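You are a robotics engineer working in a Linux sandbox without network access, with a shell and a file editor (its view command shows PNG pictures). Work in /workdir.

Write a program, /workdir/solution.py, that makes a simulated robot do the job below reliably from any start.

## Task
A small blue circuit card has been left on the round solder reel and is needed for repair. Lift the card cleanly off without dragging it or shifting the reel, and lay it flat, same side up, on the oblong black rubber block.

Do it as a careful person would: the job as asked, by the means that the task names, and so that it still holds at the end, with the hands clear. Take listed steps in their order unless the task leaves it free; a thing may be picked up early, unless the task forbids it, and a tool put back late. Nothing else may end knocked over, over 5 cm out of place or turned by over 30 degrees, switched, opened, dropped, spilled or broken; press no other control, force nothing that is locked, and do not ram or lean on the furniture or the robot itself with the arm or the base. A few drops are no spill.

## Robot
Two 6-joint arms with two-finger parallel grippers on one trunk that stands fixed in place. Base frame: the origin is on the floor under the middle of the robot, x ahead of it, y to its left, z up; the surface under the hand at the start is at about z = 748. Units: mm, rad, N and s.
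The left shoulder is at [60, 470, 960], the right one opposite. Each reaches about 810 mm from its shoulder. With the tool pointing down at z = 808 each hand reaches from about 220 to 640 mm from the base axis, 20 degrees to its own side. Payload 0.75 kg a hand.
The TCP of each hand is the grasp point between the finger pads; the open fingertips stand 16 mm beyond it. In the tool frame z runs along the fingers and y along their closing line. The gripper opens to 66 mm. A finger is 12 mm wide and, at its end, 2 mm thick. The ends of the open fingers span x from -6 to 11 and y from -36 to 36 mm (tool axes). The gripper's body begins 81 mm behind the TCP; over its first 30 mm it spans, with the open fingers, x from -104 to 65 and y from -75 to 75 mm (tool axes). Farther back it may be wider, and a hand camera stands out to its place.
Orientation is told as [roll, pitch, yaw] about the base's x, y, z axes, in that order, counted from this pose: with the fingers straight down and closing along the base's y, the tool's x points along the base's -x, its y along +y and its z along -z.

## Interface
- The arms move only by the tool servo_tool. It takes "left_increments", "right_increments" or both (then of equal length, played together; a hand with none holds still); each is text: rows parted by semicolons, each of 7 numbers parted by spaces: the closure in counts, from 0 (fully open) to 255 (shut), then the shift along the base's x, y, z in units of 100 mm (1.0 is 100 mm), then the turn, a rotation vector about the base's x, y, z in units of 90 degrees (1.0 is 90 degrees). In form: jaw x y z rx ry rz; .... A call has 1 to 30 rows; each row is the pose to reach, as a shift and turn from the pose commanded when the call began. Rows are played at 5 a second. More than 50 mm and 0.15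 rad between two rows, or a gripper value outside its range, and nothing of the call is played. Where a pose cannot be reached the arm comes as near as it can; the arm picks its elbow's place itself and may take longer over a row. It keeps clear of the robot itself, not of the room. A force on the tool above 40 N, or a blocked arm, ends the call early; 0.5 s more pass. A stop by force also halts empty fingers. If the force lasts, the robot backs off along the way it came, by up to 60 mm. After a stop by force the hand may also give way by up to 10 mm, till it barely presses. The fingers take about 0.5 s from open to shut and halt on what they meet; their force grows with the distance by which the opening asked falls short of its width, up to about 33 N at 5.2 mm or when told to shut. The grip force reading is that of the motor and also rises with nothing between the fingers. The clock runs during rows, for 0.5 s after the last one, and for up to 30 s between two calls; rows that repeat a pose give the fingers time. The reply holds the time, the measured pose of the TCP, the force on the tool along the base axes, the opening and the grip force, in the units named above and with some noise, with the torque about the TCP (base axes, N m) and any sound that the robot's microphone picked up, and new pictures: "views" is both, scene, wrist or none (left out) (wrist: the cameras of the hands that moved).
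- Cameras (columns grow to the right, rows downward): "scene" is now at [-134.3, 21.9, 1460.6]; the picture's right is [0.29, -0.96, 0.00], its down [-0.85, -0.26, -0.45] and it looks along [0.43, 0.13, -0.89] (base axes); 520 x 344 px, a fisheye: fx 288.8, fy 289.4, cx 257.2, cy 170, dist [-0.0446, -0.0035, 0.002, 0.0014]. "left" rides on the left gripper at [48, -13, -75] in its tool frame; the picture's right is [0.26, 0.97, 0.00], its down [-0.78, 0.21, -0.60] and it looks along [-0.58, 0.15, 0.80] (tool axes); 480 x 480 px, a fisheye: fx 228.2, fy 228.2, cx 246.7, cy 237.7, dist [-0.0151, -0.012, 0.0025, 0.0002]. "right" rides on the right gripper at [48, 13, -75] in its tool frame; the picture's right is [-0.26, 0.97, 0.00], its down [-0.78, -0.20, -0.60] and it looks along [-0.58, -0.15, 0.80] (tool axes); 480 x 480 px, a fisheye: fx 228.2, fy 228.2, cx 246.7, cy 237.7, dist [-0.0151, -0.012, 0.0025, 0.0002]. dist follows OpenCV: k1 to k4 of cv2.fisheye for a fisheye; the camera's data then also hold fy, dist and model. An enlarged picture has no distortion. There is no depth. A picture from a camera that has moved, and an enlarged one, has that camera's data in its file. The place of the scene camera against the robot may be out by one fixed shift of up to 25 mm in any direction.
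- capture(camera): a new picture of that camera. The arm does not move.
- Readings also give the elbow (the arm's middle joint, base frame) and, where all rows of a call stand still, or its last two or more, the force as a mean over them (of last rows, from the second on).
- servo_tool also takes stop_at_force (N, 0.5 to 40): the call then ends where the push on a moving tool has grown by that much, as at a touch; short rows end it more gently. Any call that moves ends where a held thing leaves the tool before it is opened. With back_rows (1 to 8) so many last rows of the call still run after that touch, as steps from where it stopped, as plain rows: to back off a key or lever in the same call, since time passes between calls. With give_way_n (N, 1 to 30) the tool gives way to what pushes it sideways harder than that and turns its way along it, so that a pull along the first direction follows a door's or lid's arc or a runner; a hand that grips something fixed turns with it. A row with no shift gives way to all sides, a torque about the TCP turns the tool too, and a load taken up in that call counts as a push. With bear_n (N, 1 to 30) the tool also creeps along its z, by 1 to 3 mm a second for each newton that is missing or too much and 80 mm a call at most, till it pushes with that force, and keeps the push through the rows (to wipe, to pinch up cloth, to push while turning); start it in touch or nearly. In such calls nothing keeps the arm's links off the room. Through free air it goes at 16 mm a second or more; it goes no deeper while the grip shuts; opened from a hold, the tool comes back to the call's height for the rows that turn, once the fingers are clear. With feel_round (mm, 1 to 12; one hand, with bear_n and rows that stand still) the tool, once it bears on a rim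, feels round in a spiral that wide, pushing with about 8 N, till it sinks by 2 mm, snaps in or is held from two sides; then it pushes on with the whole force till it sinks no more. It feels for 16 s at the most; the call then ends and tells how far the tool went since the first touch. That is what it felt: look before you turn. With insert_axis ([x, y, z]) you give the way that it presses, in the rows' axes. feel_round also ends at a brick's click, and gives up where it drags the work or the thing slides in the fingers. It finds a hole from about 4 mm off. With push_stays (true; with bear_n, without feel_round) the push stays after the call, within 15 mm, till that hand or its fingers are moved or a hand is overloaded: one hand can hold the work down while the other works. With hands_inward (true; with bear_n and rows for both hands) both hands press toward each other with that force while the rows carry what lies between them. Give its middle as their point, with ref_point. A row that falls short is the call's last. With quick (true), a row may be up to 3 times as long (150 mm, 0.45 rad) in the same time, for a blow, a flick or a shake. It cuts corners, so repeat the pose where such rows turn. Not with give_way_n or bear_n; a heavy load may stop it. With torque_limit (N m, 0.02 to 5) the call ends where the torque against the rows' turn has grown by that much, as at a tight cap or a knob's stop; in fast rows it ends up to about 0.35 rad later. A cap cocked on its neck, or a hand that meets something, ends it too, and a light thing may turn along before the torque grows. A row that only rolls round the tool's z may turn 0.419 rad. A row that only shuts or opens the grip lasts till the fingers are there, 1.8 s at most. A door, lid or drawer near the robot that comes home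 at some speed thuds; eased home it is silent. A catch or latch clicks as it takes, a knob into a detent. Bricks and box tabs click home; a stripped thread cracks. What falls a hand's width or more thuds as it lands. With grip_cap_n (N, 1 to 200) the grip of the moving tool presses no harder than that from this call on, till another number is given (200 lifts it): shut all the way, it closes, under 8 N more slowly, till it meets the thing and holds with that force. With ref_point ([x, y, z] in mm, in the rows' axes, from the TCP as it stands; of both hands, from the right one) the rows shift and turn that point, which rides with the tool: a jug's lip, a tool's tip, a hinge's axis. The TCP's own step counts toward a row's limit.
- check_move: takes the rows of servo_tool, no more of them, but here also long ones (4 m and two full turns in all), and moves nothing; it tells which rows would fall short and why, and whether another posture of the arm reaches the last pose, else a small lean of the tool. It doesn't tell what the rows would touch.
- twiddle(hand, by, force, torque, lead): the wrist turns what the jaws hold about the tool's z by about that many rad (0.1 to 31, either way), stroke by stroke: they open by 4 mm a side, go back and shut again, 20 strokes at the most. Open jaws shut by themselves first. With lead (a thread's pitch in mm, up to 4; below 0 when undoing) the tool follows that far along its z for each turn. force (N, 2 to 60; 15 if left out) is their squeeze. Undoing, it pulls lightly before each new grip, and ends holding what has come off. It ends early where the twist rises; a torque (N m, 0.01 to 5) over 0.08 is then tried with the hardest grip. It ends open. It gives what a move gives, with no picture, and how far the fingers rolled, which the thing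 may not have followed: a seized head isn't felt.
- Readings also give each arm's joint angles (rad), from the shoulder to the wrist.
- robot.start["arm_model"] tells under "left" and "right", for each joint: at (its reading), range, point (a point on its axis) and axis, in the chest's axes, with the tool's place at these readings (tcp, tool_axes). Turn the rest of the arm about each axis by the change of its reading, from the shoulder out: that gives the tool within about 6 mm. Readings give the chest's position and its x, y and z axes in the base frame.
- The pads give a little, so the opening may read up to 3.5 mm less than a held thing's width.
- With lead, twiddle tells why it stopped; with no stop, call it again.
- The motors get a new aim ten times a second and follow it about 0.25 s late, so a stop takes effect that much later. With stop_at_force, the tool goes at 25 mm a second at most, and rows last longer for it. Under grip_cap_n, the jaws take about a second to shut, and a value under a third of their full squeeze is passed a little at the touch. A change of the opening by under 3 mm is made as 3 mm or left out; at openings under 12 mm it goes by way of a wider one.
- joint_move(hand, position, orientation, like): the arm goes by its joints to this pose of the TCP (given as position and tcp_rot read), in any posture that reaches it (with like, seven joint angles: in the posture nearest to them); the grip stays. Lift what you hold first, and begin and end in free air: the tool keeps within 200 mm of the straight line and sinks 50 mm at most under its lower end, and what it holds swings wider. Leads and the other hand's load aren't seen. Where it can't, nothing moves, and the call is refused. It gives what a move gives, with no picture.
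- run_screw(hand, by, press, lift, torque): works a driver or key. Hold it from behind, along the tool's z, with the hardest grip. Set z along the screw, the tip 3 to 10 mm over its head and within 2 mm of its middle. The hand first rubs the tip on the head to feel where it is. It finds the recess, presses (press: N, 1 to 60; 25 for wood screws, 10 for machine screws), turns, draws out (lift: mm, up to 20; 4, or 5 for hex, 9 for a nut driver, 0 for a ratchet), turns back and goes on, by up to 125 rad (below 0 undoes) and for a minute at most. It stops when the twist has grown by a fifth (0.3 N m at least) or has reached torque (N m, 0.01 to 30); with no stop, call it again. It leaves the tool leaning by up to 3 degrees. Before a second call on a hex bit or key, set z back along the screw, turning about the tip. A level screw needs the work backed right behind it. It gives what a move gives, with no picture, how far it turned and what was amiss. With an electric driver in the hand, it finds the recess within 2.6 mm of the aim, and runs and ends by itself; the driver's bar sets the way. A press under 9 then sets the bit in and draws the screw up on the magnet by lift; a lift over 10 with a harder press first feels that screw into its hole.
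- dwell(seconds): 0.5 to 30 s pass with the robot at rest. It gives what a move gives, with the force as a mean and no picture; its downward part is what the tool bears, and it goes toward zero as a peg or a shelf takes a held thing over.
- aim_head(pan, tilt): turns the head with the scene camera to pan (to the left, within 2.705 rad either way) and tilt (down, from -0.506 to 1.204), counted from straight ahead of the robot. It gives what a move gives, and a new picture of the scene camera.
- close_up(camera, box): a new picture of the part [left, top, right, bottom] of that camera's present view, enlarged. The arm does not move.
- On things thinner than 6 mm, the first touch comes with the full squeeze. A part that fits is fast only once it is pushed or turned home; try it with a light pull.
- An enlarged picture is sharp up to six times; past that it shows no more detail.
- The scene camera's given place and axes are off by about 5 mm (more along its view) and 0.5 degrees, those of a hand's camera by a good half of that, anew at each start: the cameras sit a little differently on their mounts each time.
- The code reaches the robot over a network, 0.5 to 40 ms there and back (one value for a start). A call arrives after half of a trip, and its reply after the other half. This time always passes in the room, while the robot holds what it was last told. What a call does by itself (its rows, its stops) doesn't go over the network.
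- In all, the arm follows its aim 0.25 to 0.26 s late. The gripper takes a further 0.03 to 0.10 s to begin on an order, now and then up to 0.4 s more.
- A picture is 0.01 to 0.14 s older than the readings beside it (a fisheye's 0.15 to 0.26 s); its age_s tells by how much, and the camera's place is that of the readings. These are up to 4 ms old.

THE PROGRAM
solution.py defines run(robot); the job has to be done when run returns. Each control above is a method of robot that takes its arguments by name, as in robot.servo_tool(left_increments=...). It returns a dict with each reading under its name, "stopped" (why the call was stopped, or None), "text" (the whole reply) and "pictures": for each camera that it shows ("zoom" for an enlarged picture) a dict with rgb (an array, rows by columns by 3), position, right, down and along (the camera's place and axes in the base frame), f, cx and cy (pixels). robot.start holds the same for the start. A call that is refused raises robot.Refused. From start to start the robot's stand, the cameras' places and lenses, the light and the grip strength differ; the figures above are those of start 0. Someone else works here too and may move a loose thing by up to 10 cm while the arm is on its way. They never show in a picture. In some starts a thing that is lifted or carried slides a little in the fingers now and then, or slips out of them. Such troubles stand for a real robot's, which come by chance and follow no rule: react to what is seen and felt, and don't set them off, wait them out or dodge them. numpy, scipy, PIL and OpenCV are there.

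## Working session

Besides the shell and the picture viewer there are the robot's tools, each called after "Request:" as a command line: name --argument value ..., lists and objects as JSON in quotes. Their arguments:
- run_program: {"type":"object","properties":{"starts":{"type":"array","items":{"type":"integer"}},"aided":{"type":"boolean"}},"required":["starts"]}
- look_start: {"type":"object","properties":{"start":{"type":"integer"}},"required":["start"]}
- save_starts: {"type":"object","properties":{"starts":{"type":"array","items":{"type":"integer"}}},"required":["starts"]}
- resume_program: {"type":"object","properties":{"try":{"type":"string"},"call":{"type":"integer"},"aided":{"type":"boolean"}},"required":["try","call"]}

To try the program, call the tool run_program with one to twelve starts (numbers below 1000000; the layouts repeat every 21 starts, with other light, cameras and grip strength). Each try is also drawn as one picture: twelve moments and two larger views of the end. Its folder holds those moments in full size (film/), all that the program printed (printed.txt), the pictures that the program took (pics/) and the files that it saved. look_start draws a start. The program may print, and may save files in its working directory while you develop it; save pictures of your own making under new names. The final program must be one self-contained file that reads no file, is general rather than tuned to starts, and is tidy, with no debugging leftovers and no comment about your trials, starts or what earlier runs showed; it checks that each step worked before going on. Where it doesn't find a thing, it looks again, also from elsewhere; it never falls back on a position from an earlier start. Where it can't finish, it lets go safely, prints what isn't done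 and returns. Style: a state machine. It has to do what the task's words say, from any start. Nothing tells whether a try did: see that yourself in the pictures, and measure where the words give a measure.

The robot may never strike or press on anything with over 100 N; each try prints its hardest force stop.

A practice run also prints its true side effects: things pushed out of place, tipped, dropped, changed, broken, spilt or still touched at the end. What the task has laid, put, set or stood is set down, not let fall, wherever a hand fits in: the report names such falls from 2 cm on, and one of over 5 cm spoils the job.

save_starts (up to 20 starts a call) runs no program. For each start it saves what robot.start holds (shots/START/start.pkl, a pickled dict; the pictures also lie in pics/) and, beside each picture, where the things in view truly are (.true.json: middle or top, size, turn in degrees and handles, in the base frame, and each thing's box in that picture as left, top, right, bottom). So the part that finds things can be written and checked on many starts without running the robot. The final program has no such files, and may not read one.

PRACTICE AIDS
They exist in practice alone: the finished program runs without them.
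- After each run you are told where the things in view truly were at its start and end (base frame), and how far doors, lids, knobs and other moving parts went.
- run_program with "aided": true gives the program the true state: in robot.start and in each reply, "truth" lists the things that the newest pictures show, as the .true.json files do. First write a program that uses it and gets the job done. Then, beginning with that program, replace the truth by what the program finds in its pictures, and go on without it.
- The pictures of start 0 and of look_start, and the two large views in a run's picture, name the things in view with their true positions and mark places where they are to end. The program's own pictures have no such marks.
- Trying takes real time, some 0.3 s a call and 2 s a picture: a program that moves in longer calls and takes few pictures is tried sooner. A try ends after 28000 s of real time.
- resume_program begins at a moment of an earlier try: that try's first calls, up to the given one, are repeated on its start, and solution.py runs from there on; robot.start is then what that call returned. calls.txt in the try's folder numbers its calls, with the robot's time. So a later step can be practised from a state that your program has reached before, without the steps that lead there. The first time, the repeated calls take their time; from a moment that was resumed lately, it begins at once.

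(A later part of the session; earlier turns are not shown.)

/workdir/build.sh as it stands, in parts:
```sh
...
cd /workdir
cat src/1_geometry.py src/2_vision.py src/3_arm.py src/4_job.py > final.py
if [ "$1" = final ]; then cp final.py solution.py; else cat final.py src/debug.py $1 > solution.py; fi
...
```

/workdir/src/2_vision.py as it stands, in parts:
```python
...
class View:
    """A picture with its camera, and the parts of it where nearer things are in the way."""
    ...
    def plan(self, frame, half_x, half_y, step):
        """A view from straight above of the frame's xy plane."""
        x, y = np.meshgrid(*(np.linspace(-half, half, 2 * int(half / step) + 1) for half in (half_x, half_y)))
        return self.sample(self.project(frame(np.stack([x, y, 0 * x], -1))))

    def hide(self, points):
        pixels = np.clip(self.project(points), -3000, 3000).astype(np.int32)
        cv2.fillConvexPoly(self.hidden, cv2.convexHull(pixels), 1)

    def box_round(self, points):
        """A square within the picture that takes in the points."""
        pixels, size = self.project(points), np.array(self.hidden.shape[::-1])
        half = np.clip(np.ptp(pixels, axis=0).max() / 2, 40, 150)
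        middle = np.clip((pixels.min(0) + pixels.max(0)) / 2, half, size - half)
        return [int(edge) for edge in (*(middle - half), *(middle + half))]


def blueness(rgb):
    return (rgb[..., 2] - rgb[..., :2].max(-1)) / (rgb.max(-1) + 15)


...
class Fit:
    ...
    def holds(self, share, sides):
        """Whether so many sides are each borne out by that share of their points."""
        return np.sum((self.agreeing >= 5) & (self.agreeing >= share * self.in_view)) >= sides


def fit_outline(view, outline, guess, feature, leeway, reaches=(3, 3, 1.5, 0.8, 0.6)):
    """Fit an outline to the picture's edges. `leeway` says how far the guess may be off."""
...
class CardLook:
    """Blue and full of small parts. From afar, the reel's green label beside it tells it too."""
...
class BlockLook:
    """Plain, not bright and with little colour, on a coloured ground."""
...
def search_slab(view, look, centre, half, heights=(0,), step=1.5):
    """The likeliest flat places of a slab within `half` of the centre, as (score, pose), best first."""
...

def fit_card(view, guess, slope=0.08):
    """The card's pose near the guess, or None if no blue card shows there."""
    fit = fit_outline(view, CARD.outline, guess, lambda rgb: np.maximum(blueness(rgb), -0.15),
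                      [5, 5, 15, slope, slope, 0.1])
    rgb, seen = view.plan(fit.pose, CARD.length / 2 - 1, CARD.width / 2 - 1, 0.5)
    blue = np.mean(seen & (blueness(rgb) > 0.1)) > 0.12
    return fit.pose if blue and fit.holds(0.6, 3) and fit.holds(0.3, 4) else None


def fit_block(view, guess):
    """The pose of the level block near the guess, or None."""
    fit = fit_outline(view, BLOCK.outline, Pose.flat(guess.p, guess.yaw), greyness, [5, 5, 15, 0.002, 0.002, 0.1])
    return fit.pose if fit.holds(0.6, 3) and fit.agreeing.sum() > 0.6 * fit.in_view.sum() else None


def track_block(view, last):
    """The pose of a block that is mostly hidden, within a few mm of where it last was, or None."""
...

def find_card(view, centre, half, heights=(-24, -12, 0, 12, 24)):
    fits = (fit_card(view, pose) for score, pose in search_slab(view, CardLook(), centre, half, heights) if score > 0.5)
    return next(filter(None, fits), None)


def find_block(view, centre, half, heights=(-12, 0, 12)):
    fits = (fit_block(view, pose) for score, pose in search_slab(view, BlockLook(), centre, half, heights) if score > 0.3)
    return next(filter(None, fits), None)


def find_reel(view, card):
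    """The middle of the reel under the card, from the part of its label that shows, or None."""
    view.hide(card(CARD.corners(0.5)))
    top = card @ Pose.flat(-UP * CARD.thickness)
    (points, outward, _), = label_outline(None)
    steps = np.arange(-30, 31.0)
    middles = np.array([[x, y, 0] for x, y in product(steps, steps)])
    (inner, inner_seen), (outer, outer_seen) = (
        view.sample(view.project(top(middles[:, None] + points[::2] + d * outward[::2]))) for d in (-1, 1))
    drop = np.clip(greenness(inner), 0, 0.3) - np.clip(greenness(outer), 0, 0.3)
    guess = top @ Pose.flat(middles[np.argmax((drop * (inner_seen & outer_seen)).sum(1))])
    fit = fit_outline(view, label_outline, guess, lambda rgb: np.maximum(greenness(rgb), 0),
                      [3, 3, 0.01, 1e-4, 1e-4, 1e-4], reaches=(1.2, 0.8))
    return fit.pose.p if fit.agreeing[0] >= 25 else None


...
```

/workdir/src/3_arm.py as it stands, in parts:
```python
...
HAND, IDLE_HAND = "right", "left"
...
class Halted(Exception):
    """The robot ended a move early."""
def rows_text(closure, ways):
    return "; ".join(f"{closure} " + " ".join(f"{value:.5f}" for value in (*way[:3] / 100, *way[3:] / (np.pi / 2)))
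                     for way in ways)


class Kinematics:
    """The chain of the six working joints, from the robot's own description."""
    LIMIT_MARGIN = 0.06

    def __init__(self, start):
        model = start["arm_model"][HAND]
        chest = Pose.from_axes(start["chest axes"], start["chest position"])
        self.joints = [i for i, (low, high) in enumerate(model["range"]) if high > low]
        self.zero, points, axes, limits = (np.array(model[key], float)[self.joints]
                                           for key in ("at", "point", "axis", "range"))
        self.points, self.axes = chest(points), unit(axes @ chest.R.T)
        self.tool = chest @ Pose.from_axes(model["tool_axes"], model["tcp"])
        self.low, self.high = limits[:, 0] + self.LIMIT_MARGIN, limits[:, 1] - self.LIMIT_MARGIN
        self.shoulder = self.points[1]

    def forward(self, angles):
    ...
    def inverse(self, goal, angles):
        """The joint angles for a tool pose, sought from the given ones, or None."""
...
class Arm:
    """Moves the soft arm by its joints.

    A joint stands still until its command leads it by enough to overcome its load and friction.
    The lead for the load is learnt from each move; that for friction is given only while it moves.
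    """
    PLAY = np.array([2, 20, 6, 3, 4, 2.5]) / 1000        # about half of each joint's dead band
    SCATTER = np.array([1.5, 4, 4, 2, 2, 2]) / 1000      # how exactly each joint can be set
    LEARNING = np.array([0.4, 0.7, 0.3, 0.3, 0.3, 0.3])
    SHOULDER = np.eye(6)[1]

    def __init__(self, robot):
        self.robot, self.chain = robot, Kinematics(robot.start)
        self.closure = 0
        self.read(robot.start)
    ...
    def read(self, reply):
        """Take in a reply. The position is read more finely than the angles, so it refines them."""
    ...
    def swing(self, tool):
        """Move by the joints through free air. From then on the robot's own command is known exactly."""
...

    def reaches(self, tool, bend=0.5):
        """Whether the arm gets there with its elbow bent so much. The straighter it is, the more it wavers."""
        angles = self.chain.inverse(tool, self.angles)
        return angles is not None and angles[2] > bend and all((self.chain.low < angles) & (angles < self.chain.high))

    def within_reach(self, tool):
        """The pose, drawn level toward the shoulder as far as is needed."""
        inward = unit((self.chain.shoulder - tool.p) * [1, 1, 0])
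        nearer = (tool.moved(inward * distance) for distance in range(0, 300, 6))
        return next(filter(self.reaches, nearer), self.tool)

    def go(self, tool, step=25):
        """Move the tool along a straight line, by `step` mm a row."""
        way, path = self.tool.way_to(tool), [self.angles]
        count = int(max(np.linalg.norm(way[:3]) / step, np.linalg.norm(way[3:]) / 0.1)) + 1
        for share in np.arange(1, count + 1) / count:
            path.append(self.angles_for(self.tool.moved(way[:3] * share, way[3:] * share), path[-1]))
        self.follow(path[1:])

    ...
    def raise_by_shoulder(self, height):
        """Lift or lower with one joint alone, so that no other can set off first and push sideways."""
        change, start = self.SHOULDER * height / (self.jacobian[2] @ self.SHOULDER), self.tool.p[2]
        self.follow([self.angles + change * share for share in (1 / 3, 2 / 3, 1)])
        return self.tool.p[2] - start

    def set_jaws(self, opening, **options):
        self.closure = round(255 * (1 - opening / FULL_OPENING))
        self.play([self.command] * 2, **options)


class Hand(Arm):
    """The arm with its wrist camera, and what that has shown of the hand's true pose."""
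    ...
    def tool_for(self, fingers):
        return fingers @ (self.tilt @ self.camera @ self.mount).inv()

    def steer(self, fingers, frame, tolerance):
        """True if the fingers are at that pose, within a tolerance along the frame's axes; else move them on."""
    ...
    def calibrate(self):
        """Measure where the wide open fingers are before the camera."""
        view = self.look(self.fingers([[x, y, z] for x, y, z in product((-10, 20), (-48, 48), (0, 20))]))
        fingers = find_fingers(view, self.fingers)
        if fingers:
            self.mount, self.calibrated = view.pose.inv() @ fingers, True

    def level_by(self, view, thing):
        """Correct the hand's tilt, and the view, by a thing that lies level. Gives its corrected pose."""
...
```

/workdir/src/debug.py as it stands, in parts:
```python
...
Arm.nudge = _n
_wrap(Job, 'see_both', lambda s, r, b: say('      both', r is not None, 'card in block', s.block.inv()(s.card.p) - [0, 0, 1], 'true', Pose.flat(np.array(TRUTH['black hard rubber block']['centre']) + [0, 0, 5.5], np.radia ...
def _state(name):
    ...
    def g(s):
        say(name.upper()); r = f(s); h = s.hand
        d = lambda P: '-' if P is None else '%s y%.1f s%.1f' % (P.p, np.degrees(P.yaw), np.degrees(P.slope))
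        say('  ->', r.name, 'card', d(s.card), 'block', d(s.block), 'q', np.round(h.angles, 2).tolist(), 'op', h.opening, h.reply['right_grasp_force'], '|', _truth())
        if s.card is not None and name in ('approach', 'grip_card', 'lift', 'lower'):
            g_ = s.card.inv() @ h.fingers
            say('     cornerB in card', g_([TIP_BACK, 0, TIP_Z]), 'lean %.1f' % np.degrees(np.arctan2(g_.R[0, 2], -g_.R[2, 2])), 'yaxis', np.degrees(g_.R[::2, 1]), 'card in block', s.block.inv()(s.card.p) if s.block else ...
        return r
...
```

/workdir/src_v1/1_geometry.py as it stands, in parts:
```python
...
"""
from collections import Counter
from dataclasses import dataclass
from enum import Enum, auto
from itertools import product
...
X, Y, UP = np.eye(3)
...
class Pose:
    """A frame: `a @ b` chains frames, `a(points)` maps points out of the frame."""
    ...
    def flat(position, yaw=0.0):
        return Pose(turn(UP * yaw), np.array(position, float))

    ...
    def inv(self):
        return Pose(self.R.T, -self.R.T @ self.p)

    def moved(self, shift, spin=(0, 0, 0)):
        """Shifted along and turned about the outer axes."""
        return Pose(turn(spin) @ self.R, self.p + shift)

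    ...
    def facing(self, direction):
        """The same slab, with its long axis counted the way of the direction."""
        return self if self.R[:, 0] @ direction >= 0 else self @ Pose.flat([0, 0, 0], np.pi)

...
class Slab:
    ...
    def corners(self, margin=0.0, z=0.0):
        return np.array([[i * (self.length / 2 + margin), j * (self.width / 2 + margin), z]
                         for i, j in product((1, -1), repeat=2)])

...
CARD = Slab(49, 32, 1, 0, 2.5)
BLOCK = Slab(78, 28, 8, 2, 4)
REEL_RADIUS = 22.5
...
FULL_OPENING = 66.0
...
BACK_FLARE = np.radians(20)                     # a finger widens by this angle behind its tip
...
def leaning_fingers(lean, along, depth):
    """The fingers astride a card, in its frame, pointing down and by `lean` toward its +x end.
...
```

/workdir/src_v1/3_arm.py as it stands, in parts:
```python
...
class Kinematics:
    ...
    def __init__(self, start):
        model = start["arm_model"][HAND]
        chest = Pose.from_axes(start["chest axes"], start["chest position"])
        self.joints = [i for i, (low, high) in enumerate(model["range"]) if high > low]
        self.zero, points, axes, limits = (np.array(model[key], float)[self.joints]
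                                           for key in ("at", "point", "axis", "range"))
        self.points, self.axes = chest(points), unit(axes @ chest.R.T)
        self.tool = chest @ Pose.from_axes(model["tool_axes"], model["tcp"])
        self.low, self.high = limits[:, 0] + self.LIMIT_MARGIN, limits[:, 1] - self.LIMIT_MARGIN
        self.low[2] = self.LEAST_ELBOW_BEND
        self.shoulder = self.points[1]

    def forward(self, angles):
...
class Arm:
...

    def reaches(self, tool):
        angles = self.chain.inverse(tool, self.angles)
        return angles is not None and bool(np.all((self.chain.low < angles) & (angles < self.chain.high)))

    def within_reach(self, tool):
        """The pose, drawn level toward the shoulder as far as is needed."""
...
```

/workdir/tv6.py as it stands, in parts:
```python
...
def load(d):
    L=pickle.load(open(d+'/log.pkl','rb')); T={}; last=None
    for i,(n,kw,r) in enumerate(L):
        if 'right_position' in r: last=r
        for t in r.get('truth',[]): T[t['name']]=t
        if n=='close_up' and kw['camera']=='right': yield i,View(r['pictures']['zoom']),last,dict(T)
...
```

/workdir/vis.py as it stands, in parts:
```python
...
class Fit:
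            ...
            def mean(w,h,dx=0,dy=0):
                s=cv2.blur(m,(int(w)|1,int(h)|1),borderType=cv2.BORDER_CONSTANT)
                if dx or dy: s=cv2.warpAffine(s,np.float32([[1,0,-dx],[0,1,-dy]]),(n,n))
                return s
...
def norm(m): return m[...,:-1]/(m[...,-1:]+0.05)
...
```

View /workdir/v/a.png

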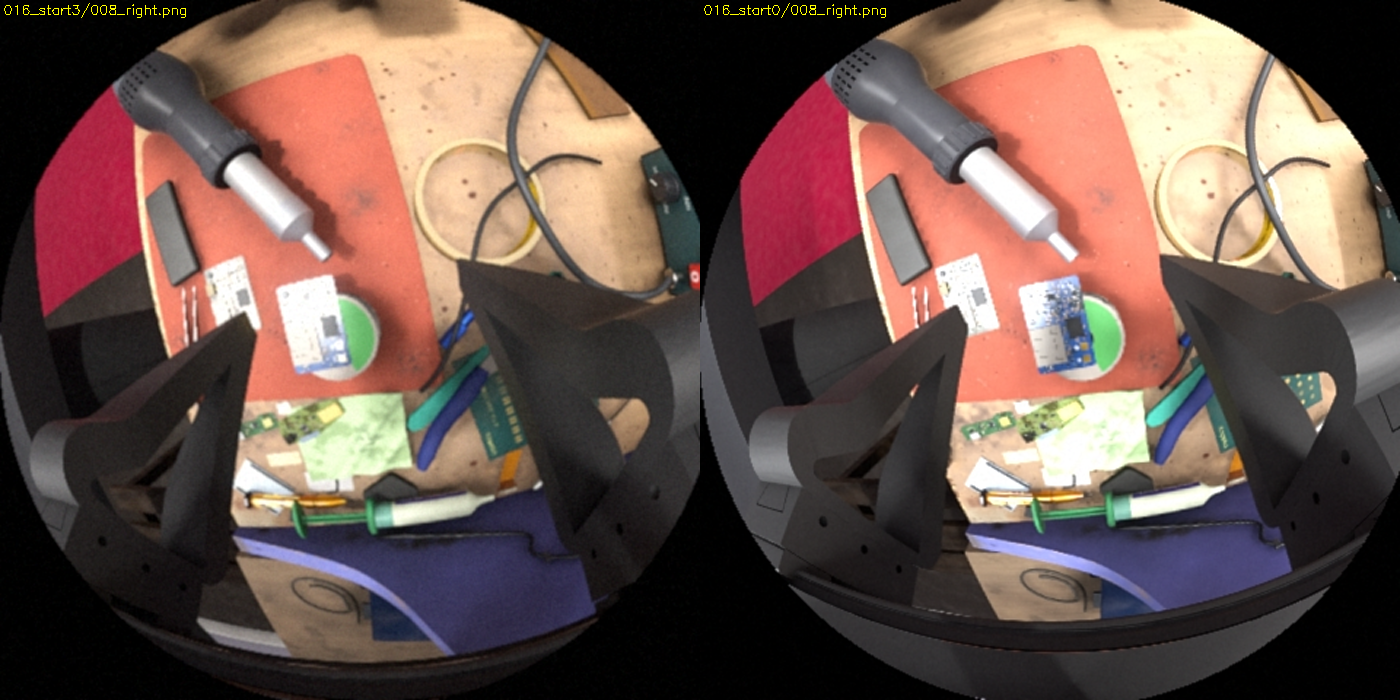

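```bash
cd /workdir && python3 - <<'EOF'
s=open('src/1_geometry.py').read()
s=s.replace("from collections import Counter\n","from collections import Counter\nfrom contextlib import suppress\n")
open('src/1_geometry.py','w').write(s)

s=open('src/2_vision.py').read()
a=s.index("def fit_card("); b=s.index("def fit_block(")
s=s[:a]+'''def fit_card(view, guess):
    """The card's pose near the guess, or None."""
    fit = fit_outline(view, CARD.outline, guess, lambda rgb: np.maximum(blueness(rgb), -0.15), [5, 5, 15, 0.08, 0.08, 0.1])
    return fit.pose if fit.holds(0.6, 3) and fit.agreeing.sum() > 0.55 * fit.in_view.sum() else None


def is_blue(view, card):
    rgb, seen = view.plan(card, CARD.length / 2 - 1, CARD.width / 2 - 1, 0.5)
    return np.mean(seen & (blueness(rgb) > 0.1)) > 0.12


'''+s[b:]
a=s.index("def find_card("); b=s.index("def find_block(")
s=s[:a]+'''def find_card(view, centre, half, heights=(-24, -12, 0, 12, 24)):
    fits = (fit_card(view, pose) for score, pose in search_slab(view, CardLook(0.3), centre, half, heights) if score > 0.4)
    return next((card for card in fits if card and is_blue(view, card)), None)


'''+s[b:]
s=s.replace("    return fit.pose.p if fit.agreeing[0] >= 25 else None","    return fit.pose.p if fit.agreeing[0] >= 25 and np.linalg.norm(fit.pose.p - card.p) < REEL_RADIUS else None")
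open('src/2_vision.py','w').write(s)

s=open('src/3_arm.py').read()
s=s.replace("[2, 20, 6, 3, 4, 2.5]","[2, 22, 6, 3, 4, 2.5]")
a=s.index("    def reaches("); b=s.index("    def within_reach(")
s=s[:a]+'''    def reaches(self, tool):
        angles = self.chain.inverse(tool, self.angles)
        return angles is not None and all((self.chain.low < angles) & (angles < self.chain.high))

'''+s[b:]
s=s.replace("    LIMIT_MARGIN = 0.06\n","    LIMIT_MARGIN = 0.06\n    LEAST_ELBOW_BEND = 0.74    # a straighter arm wavers, and reads forces that aren't there\n")
s=s.replace("        self.shoulder = self.points[1]\n","        self.low[2] = self.LEAST_ELBOW_BEND\n        self.shoulder = self.points[1]\n")
open('src/3_arm.py','w').write(s)
EOF
cat > src/4_job.py <<'EOF'
# ----------------------------------------------------------------------------------------- job

WORK_AREA = np.array([430.0, 20.0, 775.0])    # the middle of the bench top that the hand can reach
HEAD_VIEWS = ((0.0, 0.85), (0.25, 0.95), (-0.25, 0.75))
HIGH = 1120.0                                 # a height at which the hands are out of the way
VIEW_LEAN = np.radians(25)
LEANS = np.radians(np.arange(18, 33.1, 1.5))
GRIP_OPENING = 42.0
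GRIP_FORCE = 10.0
GRIP_DEPTH = 4.5                              # of the fingertips below the card
REEL_CLEARANCE = 2.2
CARRY_HEIGHT = 15.0


class State(Enum):
    SURVEY = auto()
    FIND_CARD = auto()
    MEASURE = auto()
    APPROACH = auto()
    GRIP = auto()
    LIFT = auto()
    FIND_BLOCK = auto()
    CARRY = auto()
    LOWER = auto()
    RELEASE = auto()
    VERIFY = auto()
    RETREAT = auto()
    RECOVER = auto()
    GIVE_UP = auto()
    DONE = auto()


class Job:
    """One method for each state; each does its step, checks it and names the next state."""
    MOST_VISITS = 7

    def __init__(self, robot):
        self.robot, self.hand = robot, Hand(robot)
        self.visits = Counter()
        self.card = self.block = self.reel = None    # where they were last seen
        self.on_reel = False
        self.hold = None                             # the fingers, in the card's frame
        self.leads = []                              # places where the card may be

    def run(self):
        state = State.SURVEY
        while state is not State.DONE:
            self.visits[state] += 1
            if self.visits[state] > self.MOST_VISITS:
                state = State.GIVE_UP
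            try:
                state = getattr(self, state.name.lower())()
            except (Halted, self.robot.Refused) as reason:
                print(f"{state.name} was halted: {reason}")
                state = State.RECOVER

    # -- moving

    def outward(self, slab):
        return slab.facing(slab.p - self.hand.chain.shoulder)

    def viewpoint(self, place, height):
        """The tool's pose for looking down on a place, as near to over it as the arm reaches."""
        fingers = Pose.flat(place.p + UP * height, place.yaw) @ leaning_fingers(VIEW_LEAN, 18, 0)
        return self.hand.within_reach(self.hand.tool_for(fingers))

    def rise(self, height, step=10):
        self.hand.go(self.hand.tool.moved(UP * height), step)

    def break_contact(self):
        """Lift the hand cleanly by a few mm."""
        risen = 0
        for _ in range(6):
            risen += self.hand.raise_by_shoulder(10 - risen)
            if risen > 4:
                return
        raise Halted("the hand does not rise")

    def bring_card(self, card, step):
        self.hand.go(self.hand.tool_for(card @ self.hold), step)

    def goal(self, short=0.0):
        """The card's place on the block, or so many mm short of it."""
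        return self.block @ Pose.flat([-short, 0, CARD.thickness])

    def gap(self):
        return self.card.p[2] - self.goal().p[2]

    def holding(self):
        return self.hand.closure == 255 and -4 < self.hand.opening - CARD.width < 2

    def lies_on_block(self):
        offset = abs(self.goal().inv()(self.card.p))
        return all(offset < [14, 7, 5]) and self.card.slope < np.radians(8)

    # -- seeing

    def see_card(self, leeway=50):
        """Measure the card anew near where it was. Gives the view, or None if it isn't there."""
        view = self.hand.look(self.card(CARD.corners(leeway - 28)))
        card = fit_card(view, self.card) or find_card(view, self.card.p, leeway)
        if card is None:
            return None
        self.card = self.outward(card)
        return view

    def see_held(self, points):
        """A view of the points with the held card masked; it also shows if the card has slid."""
        self.card = self.hand.fingers @ self.hold.inv()
        view = self.hand.look(points)
        self.card = fit_card(view, self.card) or self.card
        self.hold = self.card.inv() @ self.hand.fingers
        view.hide(self.card(CARD.corners(0.7)))
        return view

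    def see_block(self):
        """Seek the block in the whole wrist picture, then measure it in an enlarged one."""
        def look(points=None):
            view = self.hand.look(points)
            view.hide(self.card(CARD.corners(0.7)))
            return view

        for score, pose in search_slab(look(), BlockLook(), self.block.p, 150, (-12, 0, 12)):
            block = score > 0.3 and find_block(look(pose(BLOCK.corners(25))), pose.p, 60)
            if block:
                self.block = self.outward(block)
                return True
        return False

    def see_block_below(self):
        """Follow the block while the held card hides most of it."""
        card = self.hand.fingers @ self.hold.inv()
        block = track_block(self.see_held(np.vstack([self.block(BLOCK.corners(12)), card(CARD.corners(8))])), self.block)
        self.block = block or self.block
        return block is not None

    def plan_hold(self):
        """The hold with the least lean that reaches both the card and its place on the block."""
        places = [place.moved(UP * height) for place in (self.card, self.goal()) for height in (0, CARRY_HEIGHT)]
        for lean in LEANS:
            if self.on_reel:
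                x, y, _ = self.card.inv()(self.reel)
                rim = x + np.sqrt(max(REEL_RADIUS ** 2 - (CARD.width / 2 - abs(y)) ** 2, 0))
                hold = leaning_fingers(lean, rim + REEL_CLEARANCE + GRIP_DEPTH * np.tan(lean + BACK_FLARE), GRIP_DEPTH)
            else:
                hold = leaning_fingers(lean, 0, 0)
            if all(self.hand.reaches(self.hand.tool_for(place @ hold)) for place in places):
                break
        return hold

    # -- states

    def survey(self):
        """With both hands out of the way, note from the head what may be the card and the block."""
        hand = self.hand
        climb = HIGH - hand.reply[f"{IDLE_HAND}_position"][2]
        ways = [np.r_[UP * climb * k / 6, 0, 0, 0] for k in range(1, 7)]
        self.robot.servo_tool(**{f"{IDLE_HAND}_increments": rows_text(0, ways)})
        hand.swing(hand.within_reach(hand.tool.moved(UP * (HIGH - hand.tool.p[2]))))
        pan, tilt = HEAD_VIEWS[(self.visits[State.SURVEY] - 1) % len(HEAD_VIEWS)]
        scene = View(self.robot.aim_head(pan=pan, tilt=tilt)["pictures"]["scene"])
        box = scene.box_round(WORK_AREA + np.array([[-190, 0, 0], [190, 0, 0], [0, -200, 0], [0, 200, 0]]))
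        view = View(self.robot.close_up(camera="scene", box=box)["pictures"]["zoom"])
        self.leads = [pose.p for _, pose in search_slab(view, CardLook(0.5), WORK_AREA, 220, step=2)[:2]]
        self.block = self.outward(search_slab(view, BlockLook(), WORK_AREA - UP * 10, 220, step=2)[0][1])
        return State.FIND_CARD

    def find_card(self):
        """Make sure of the card from well above, and from several sides, since it may glare."""
        lead = self.leads.pop(0)
        over = WORK_AREA + np.clip(lead - WORK_AREA, -60, 60)
        for aside in ([-20, -20, 0], [-80, -10, 0], [20, 20, 0]):
            self.hand.swing(self.viewpoint(Pose.flat(over + aside, np.pi / 2), 200))
            card = find_card(self.hand.look(Pose.flat(lead)(CARD.corners(85))), lead, 120)
            if card:
                self.card = self.outward(card)
                return State.MEASURE
        return State.FIND_CARD if self.leads else State.SURVEY

    def measure(self):
        """From close by, measure the fingers, the card and what it lies on, and plan the hold."""
        hand = self.hand
        hand.go(self.viewpoint(self.card, 100))
        self.see_card(leeway=80)
        self.on_reel, seen = False, False
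        for height, aside in ((45, 0), (35, -10), (55, 15)):
            hand.go(self.viewpoint(self.card @ Pose.flat([0, aside, 0]), height), step=15)
            if not hand.calibrated:
                hand.calibrate()
            view = hand.calibrated and self.see_card()
            if view:
                seen = True
                self.on_reel = find_reel(view, self.card) is not None
                if self.on_reel:
                    self.card = hand.level_by(view, self.card)
                    self.reel = find_reel(view, self.card)
                if self.reel is not None:
                    break
        if not seen:
            return State.RECOVER
        self.see_block()
        if np.linalg.norm(self.card.p - self.block.p) < 25 and self.visits[State.VERIFY] == 0:
            return State.VERIFY
        self.hold = self.plan_hold()
        return State.APPROACH

    def approach(self):
        """Bring the fingers astride the card, looking again after each step."""
        hand, planned = self.hand, self.card
        hand.set_jaws(GRIP_OPENING, grip_cap_n=GRIP_FORCE)
        self.bring_card(self.card.moved(UP * 24), step=10)
        last = (0, [1.0, 0.7, 1.2, 0.04, 0.07, 0.03]) if self.on_reel else (3, [2.0, 1.2, 1.5, 0.025, 0.07, 0.04])
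        for height, tolerance in ((10, [1.5, 1.2, 2.5, 0.03, 0.05, 0.025]), last):
            for _ in range(12):
                view = self.see_card()
                if not view or np.linalg.norm(self.card.p - planned.p) > 15:
                    return State.RECOVER
                if self.on_reel:
                    self.card = hand.level_by(view, self.card)
                if hand.steer((self.card @ self.hold).moved(UP * height), self.card, tolerance):
                    break
            else:
                return State.RECOVER
        if not self.on_reel:
            for _ in range(5):
                if hand.raise_by_shoulder(-4) > -1:
                    break
        return State.GRIP

    def grip(self):
        hand = self.hand
        hand.set_jaws(CARD.width + 3.5)
        hand.set_jaws(0)
        if not self.holding() or not self.see_card():
            return State.RECOVER
        self.hold = self.card.inv() @ hand.fingers
        return State.LIFT

    def lift(self):
        lying = self.card
        self.break_contact()
        self.bring_card(lying.moved(UP * (CARRY_HEIGHT if self.on_reel else 2 * CARRY_HEIGHT)), step=4)
        self.see_held(lying(CARD.corners(22)))
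        return State.FIND_BLOCK if self.holding() else State.RECOVER

    def find_block(self):
        """Carry the card level to where the whole block shows beyond it, and measure that."""
        for short, aside in ((80, 0), (80, -35), (120, 0)):
            stand_off = self.goal(short) @ Pose.flat([0, aside, 0])
            stand_off.p[2] = max(self.card.p[2], self.block.p[2] + 25)
            self.hand.go(self.hand.within_reach(self.hand.tool_for(stand_off @ self.hold)), step=15)
            self.see_held(stand_off(CARD.corners(22)))
            if not self.holding():
                return State.RECOVER
            if self.see_block():
                return State.CARRY
        return State.FIND_BLOCK

    def carry(self):
        self.bring_card(self.goal(35).moved(UP * 20), step=12)
        if not self.see_block_below():
            return State.RECOVER
        self.bring_card(self.goal().moved(self.hand.arc * 13), step=8)
        return State.LOWER

    def lower(self):
        """Line the card up over the block, then sink it by the shoulder till it all but touches."""
        hand = self.hand
        for _ in range(6):
            if not self.see_block_below() or not self.holding():
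                return State.RECOVER
            above = self.goal().moved(hand.arc * np.clip(self.gap(), 7, 13))
            if hand.steer(above @ self.hold, self.block, [3, 1.3, 3, 0.05, 0.05, 0.05]):
                break
        for _ in range(8):
            gap = self.gap()
            if gap < 2:
                return State.RELEASE
            sunk = -hand.raise_by_shoulder(-max(gap - 4, min(gap - 1, 3)))
            if not self.see_block_below() or not self.holding():
                return State.RECOVER
            if gap < 3.5 and sunk < 0.5:
                return State.RELEASE
        return State.RECOVER

    def release(self):
        self.hand.set_jaws(GRIP_OPENING)
        self.break_contact()
        self.rise(20)
        self.hand.set_jaws(FULL_OPENING)
        return State.VERIFY

    def verify(self):
        for height, aside in ((None, 0), (45, -15), (60, 15)):
            if height:
                self.hand.go(self.viewpoint(self.goal() @ Pose.flat([0, aside, 0]), height), step=10)
            view = self.hand.look(self.block(BLOCK.corners(15)))
            card = fit_card(view, self.card) or find_card(view, self.goal().p, 60)
            if card:
                self.card = self.outward(card)
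                view.hide(card(CARD.corners(0.7)))
                block = track_block(view, self.block)
                self.block = block or self.block
                if block and self.lies_on_block():
                    return State.RETREAT
        return State.RECOVER

    def retreat(self):
        with suppress(Halted):
            self.hand.go(self.hand.within_reach(self.hand.tool.moved(UP * 100)), step=15)
        print("The card lies flat on the block.")
        return State.DONE

    def recover(self):
        """Back off upward. Go on with the card if it is still held, else seek it again."""
        hand = self.hand
        if self.holding() and self.visits[State.LIFT]:
            self.rise(max(self.block.p[2] + 30 - self.card.p[2], 3), step=5)
            hand.swing(hand.tool.moved(UP * 3))
            self.card = hand.fingers @ self.hold.inv()
            return State.FIND_BLOCK
        hand.set_jaws(max(hand.opening, GRIP_OPENING))
        self.rise(40)
        hand.set_jaws(FULL_OPENING)
        if self.card is None:
            return State.SURVEY
        self.leads = [np.r_[self.card.p[:2], WORK_AREA[2]]]
        return State.FIND_CARD

    def give_up(self):
        """Set down what is held, and get clear."""
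        hand = self.hand
        with suppress(Halted, self.robot.Refused):
            for _ in range(12 if self.holding() else 0):
                if hand.raise_by_shoulder(-6) > -1:
                    break
        with suppress(Halted, self.robot.Refused):
            hand.set_jaws(max(hand.opening, GRIP_OPENING))
            self.rise(60)
        print("Not done: the card was not seen to lie flat on the rubber block.")
        return State.DONE


def run(robot):
    Job(robot).run()
EOF
python3 - <<'EOF'
s=open('/workdir/src/debug.py').read()
s=s.replace("'see_both'","'see_block_below'").replace("r is not None, 'card in block'","r, 'card in block'").replace("s.grip(","s.hold(").replace("'grip_card'","'grip'")
open('/workdir/src/debug.py','w').write(s)
EOF
cat > summ.py <<'EOF'
import pickle,glob,sys,re,numpy as np
CN,BN,RN='blue spare phone board','black hard rubber block','solder reel'
for d in sorted(glob.glob('runs/%s_*'%sys.argv[1]),key=lambda d:int(d.split('start')[1])):
    L=pickle.load(open(d+'/log.pkl','rb')); T={}; first={}
    for n,k,r in L:
        for t in r.get('truth',[]): T[t['name']]=t; first.setdefault(t['name'],t)
    tr=open(d+'/trace.txt').read(); st=[l for l in tr.split('\n') if re.fullmatch('[A-Z_]+',l)]
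    mv={n:round(float(np.linalg.norm(np.subtract(T[n]['centre'],first[n]['centre']))),1) for n in T if n!=CN and 'centre' in T[n]}
    s=' '.join(x[:2]+x[-1].lower() if x.startswith(('FI','RE')) else x[:2] for x in st)
    print(d[5:],s,'| off',(np.subtract(T[CN]['centre'],T[BN]['centre']).tolist(),T[CN]['tilt']) if T else '', {k[-10:]:v for k,v in mv.items() if v>1.5},'stops',tr.count('STOPPED'),'TRACE' if 'Traceback' in tr else '')
EOF
./build.sh
```

```text
1077 solution.py
```

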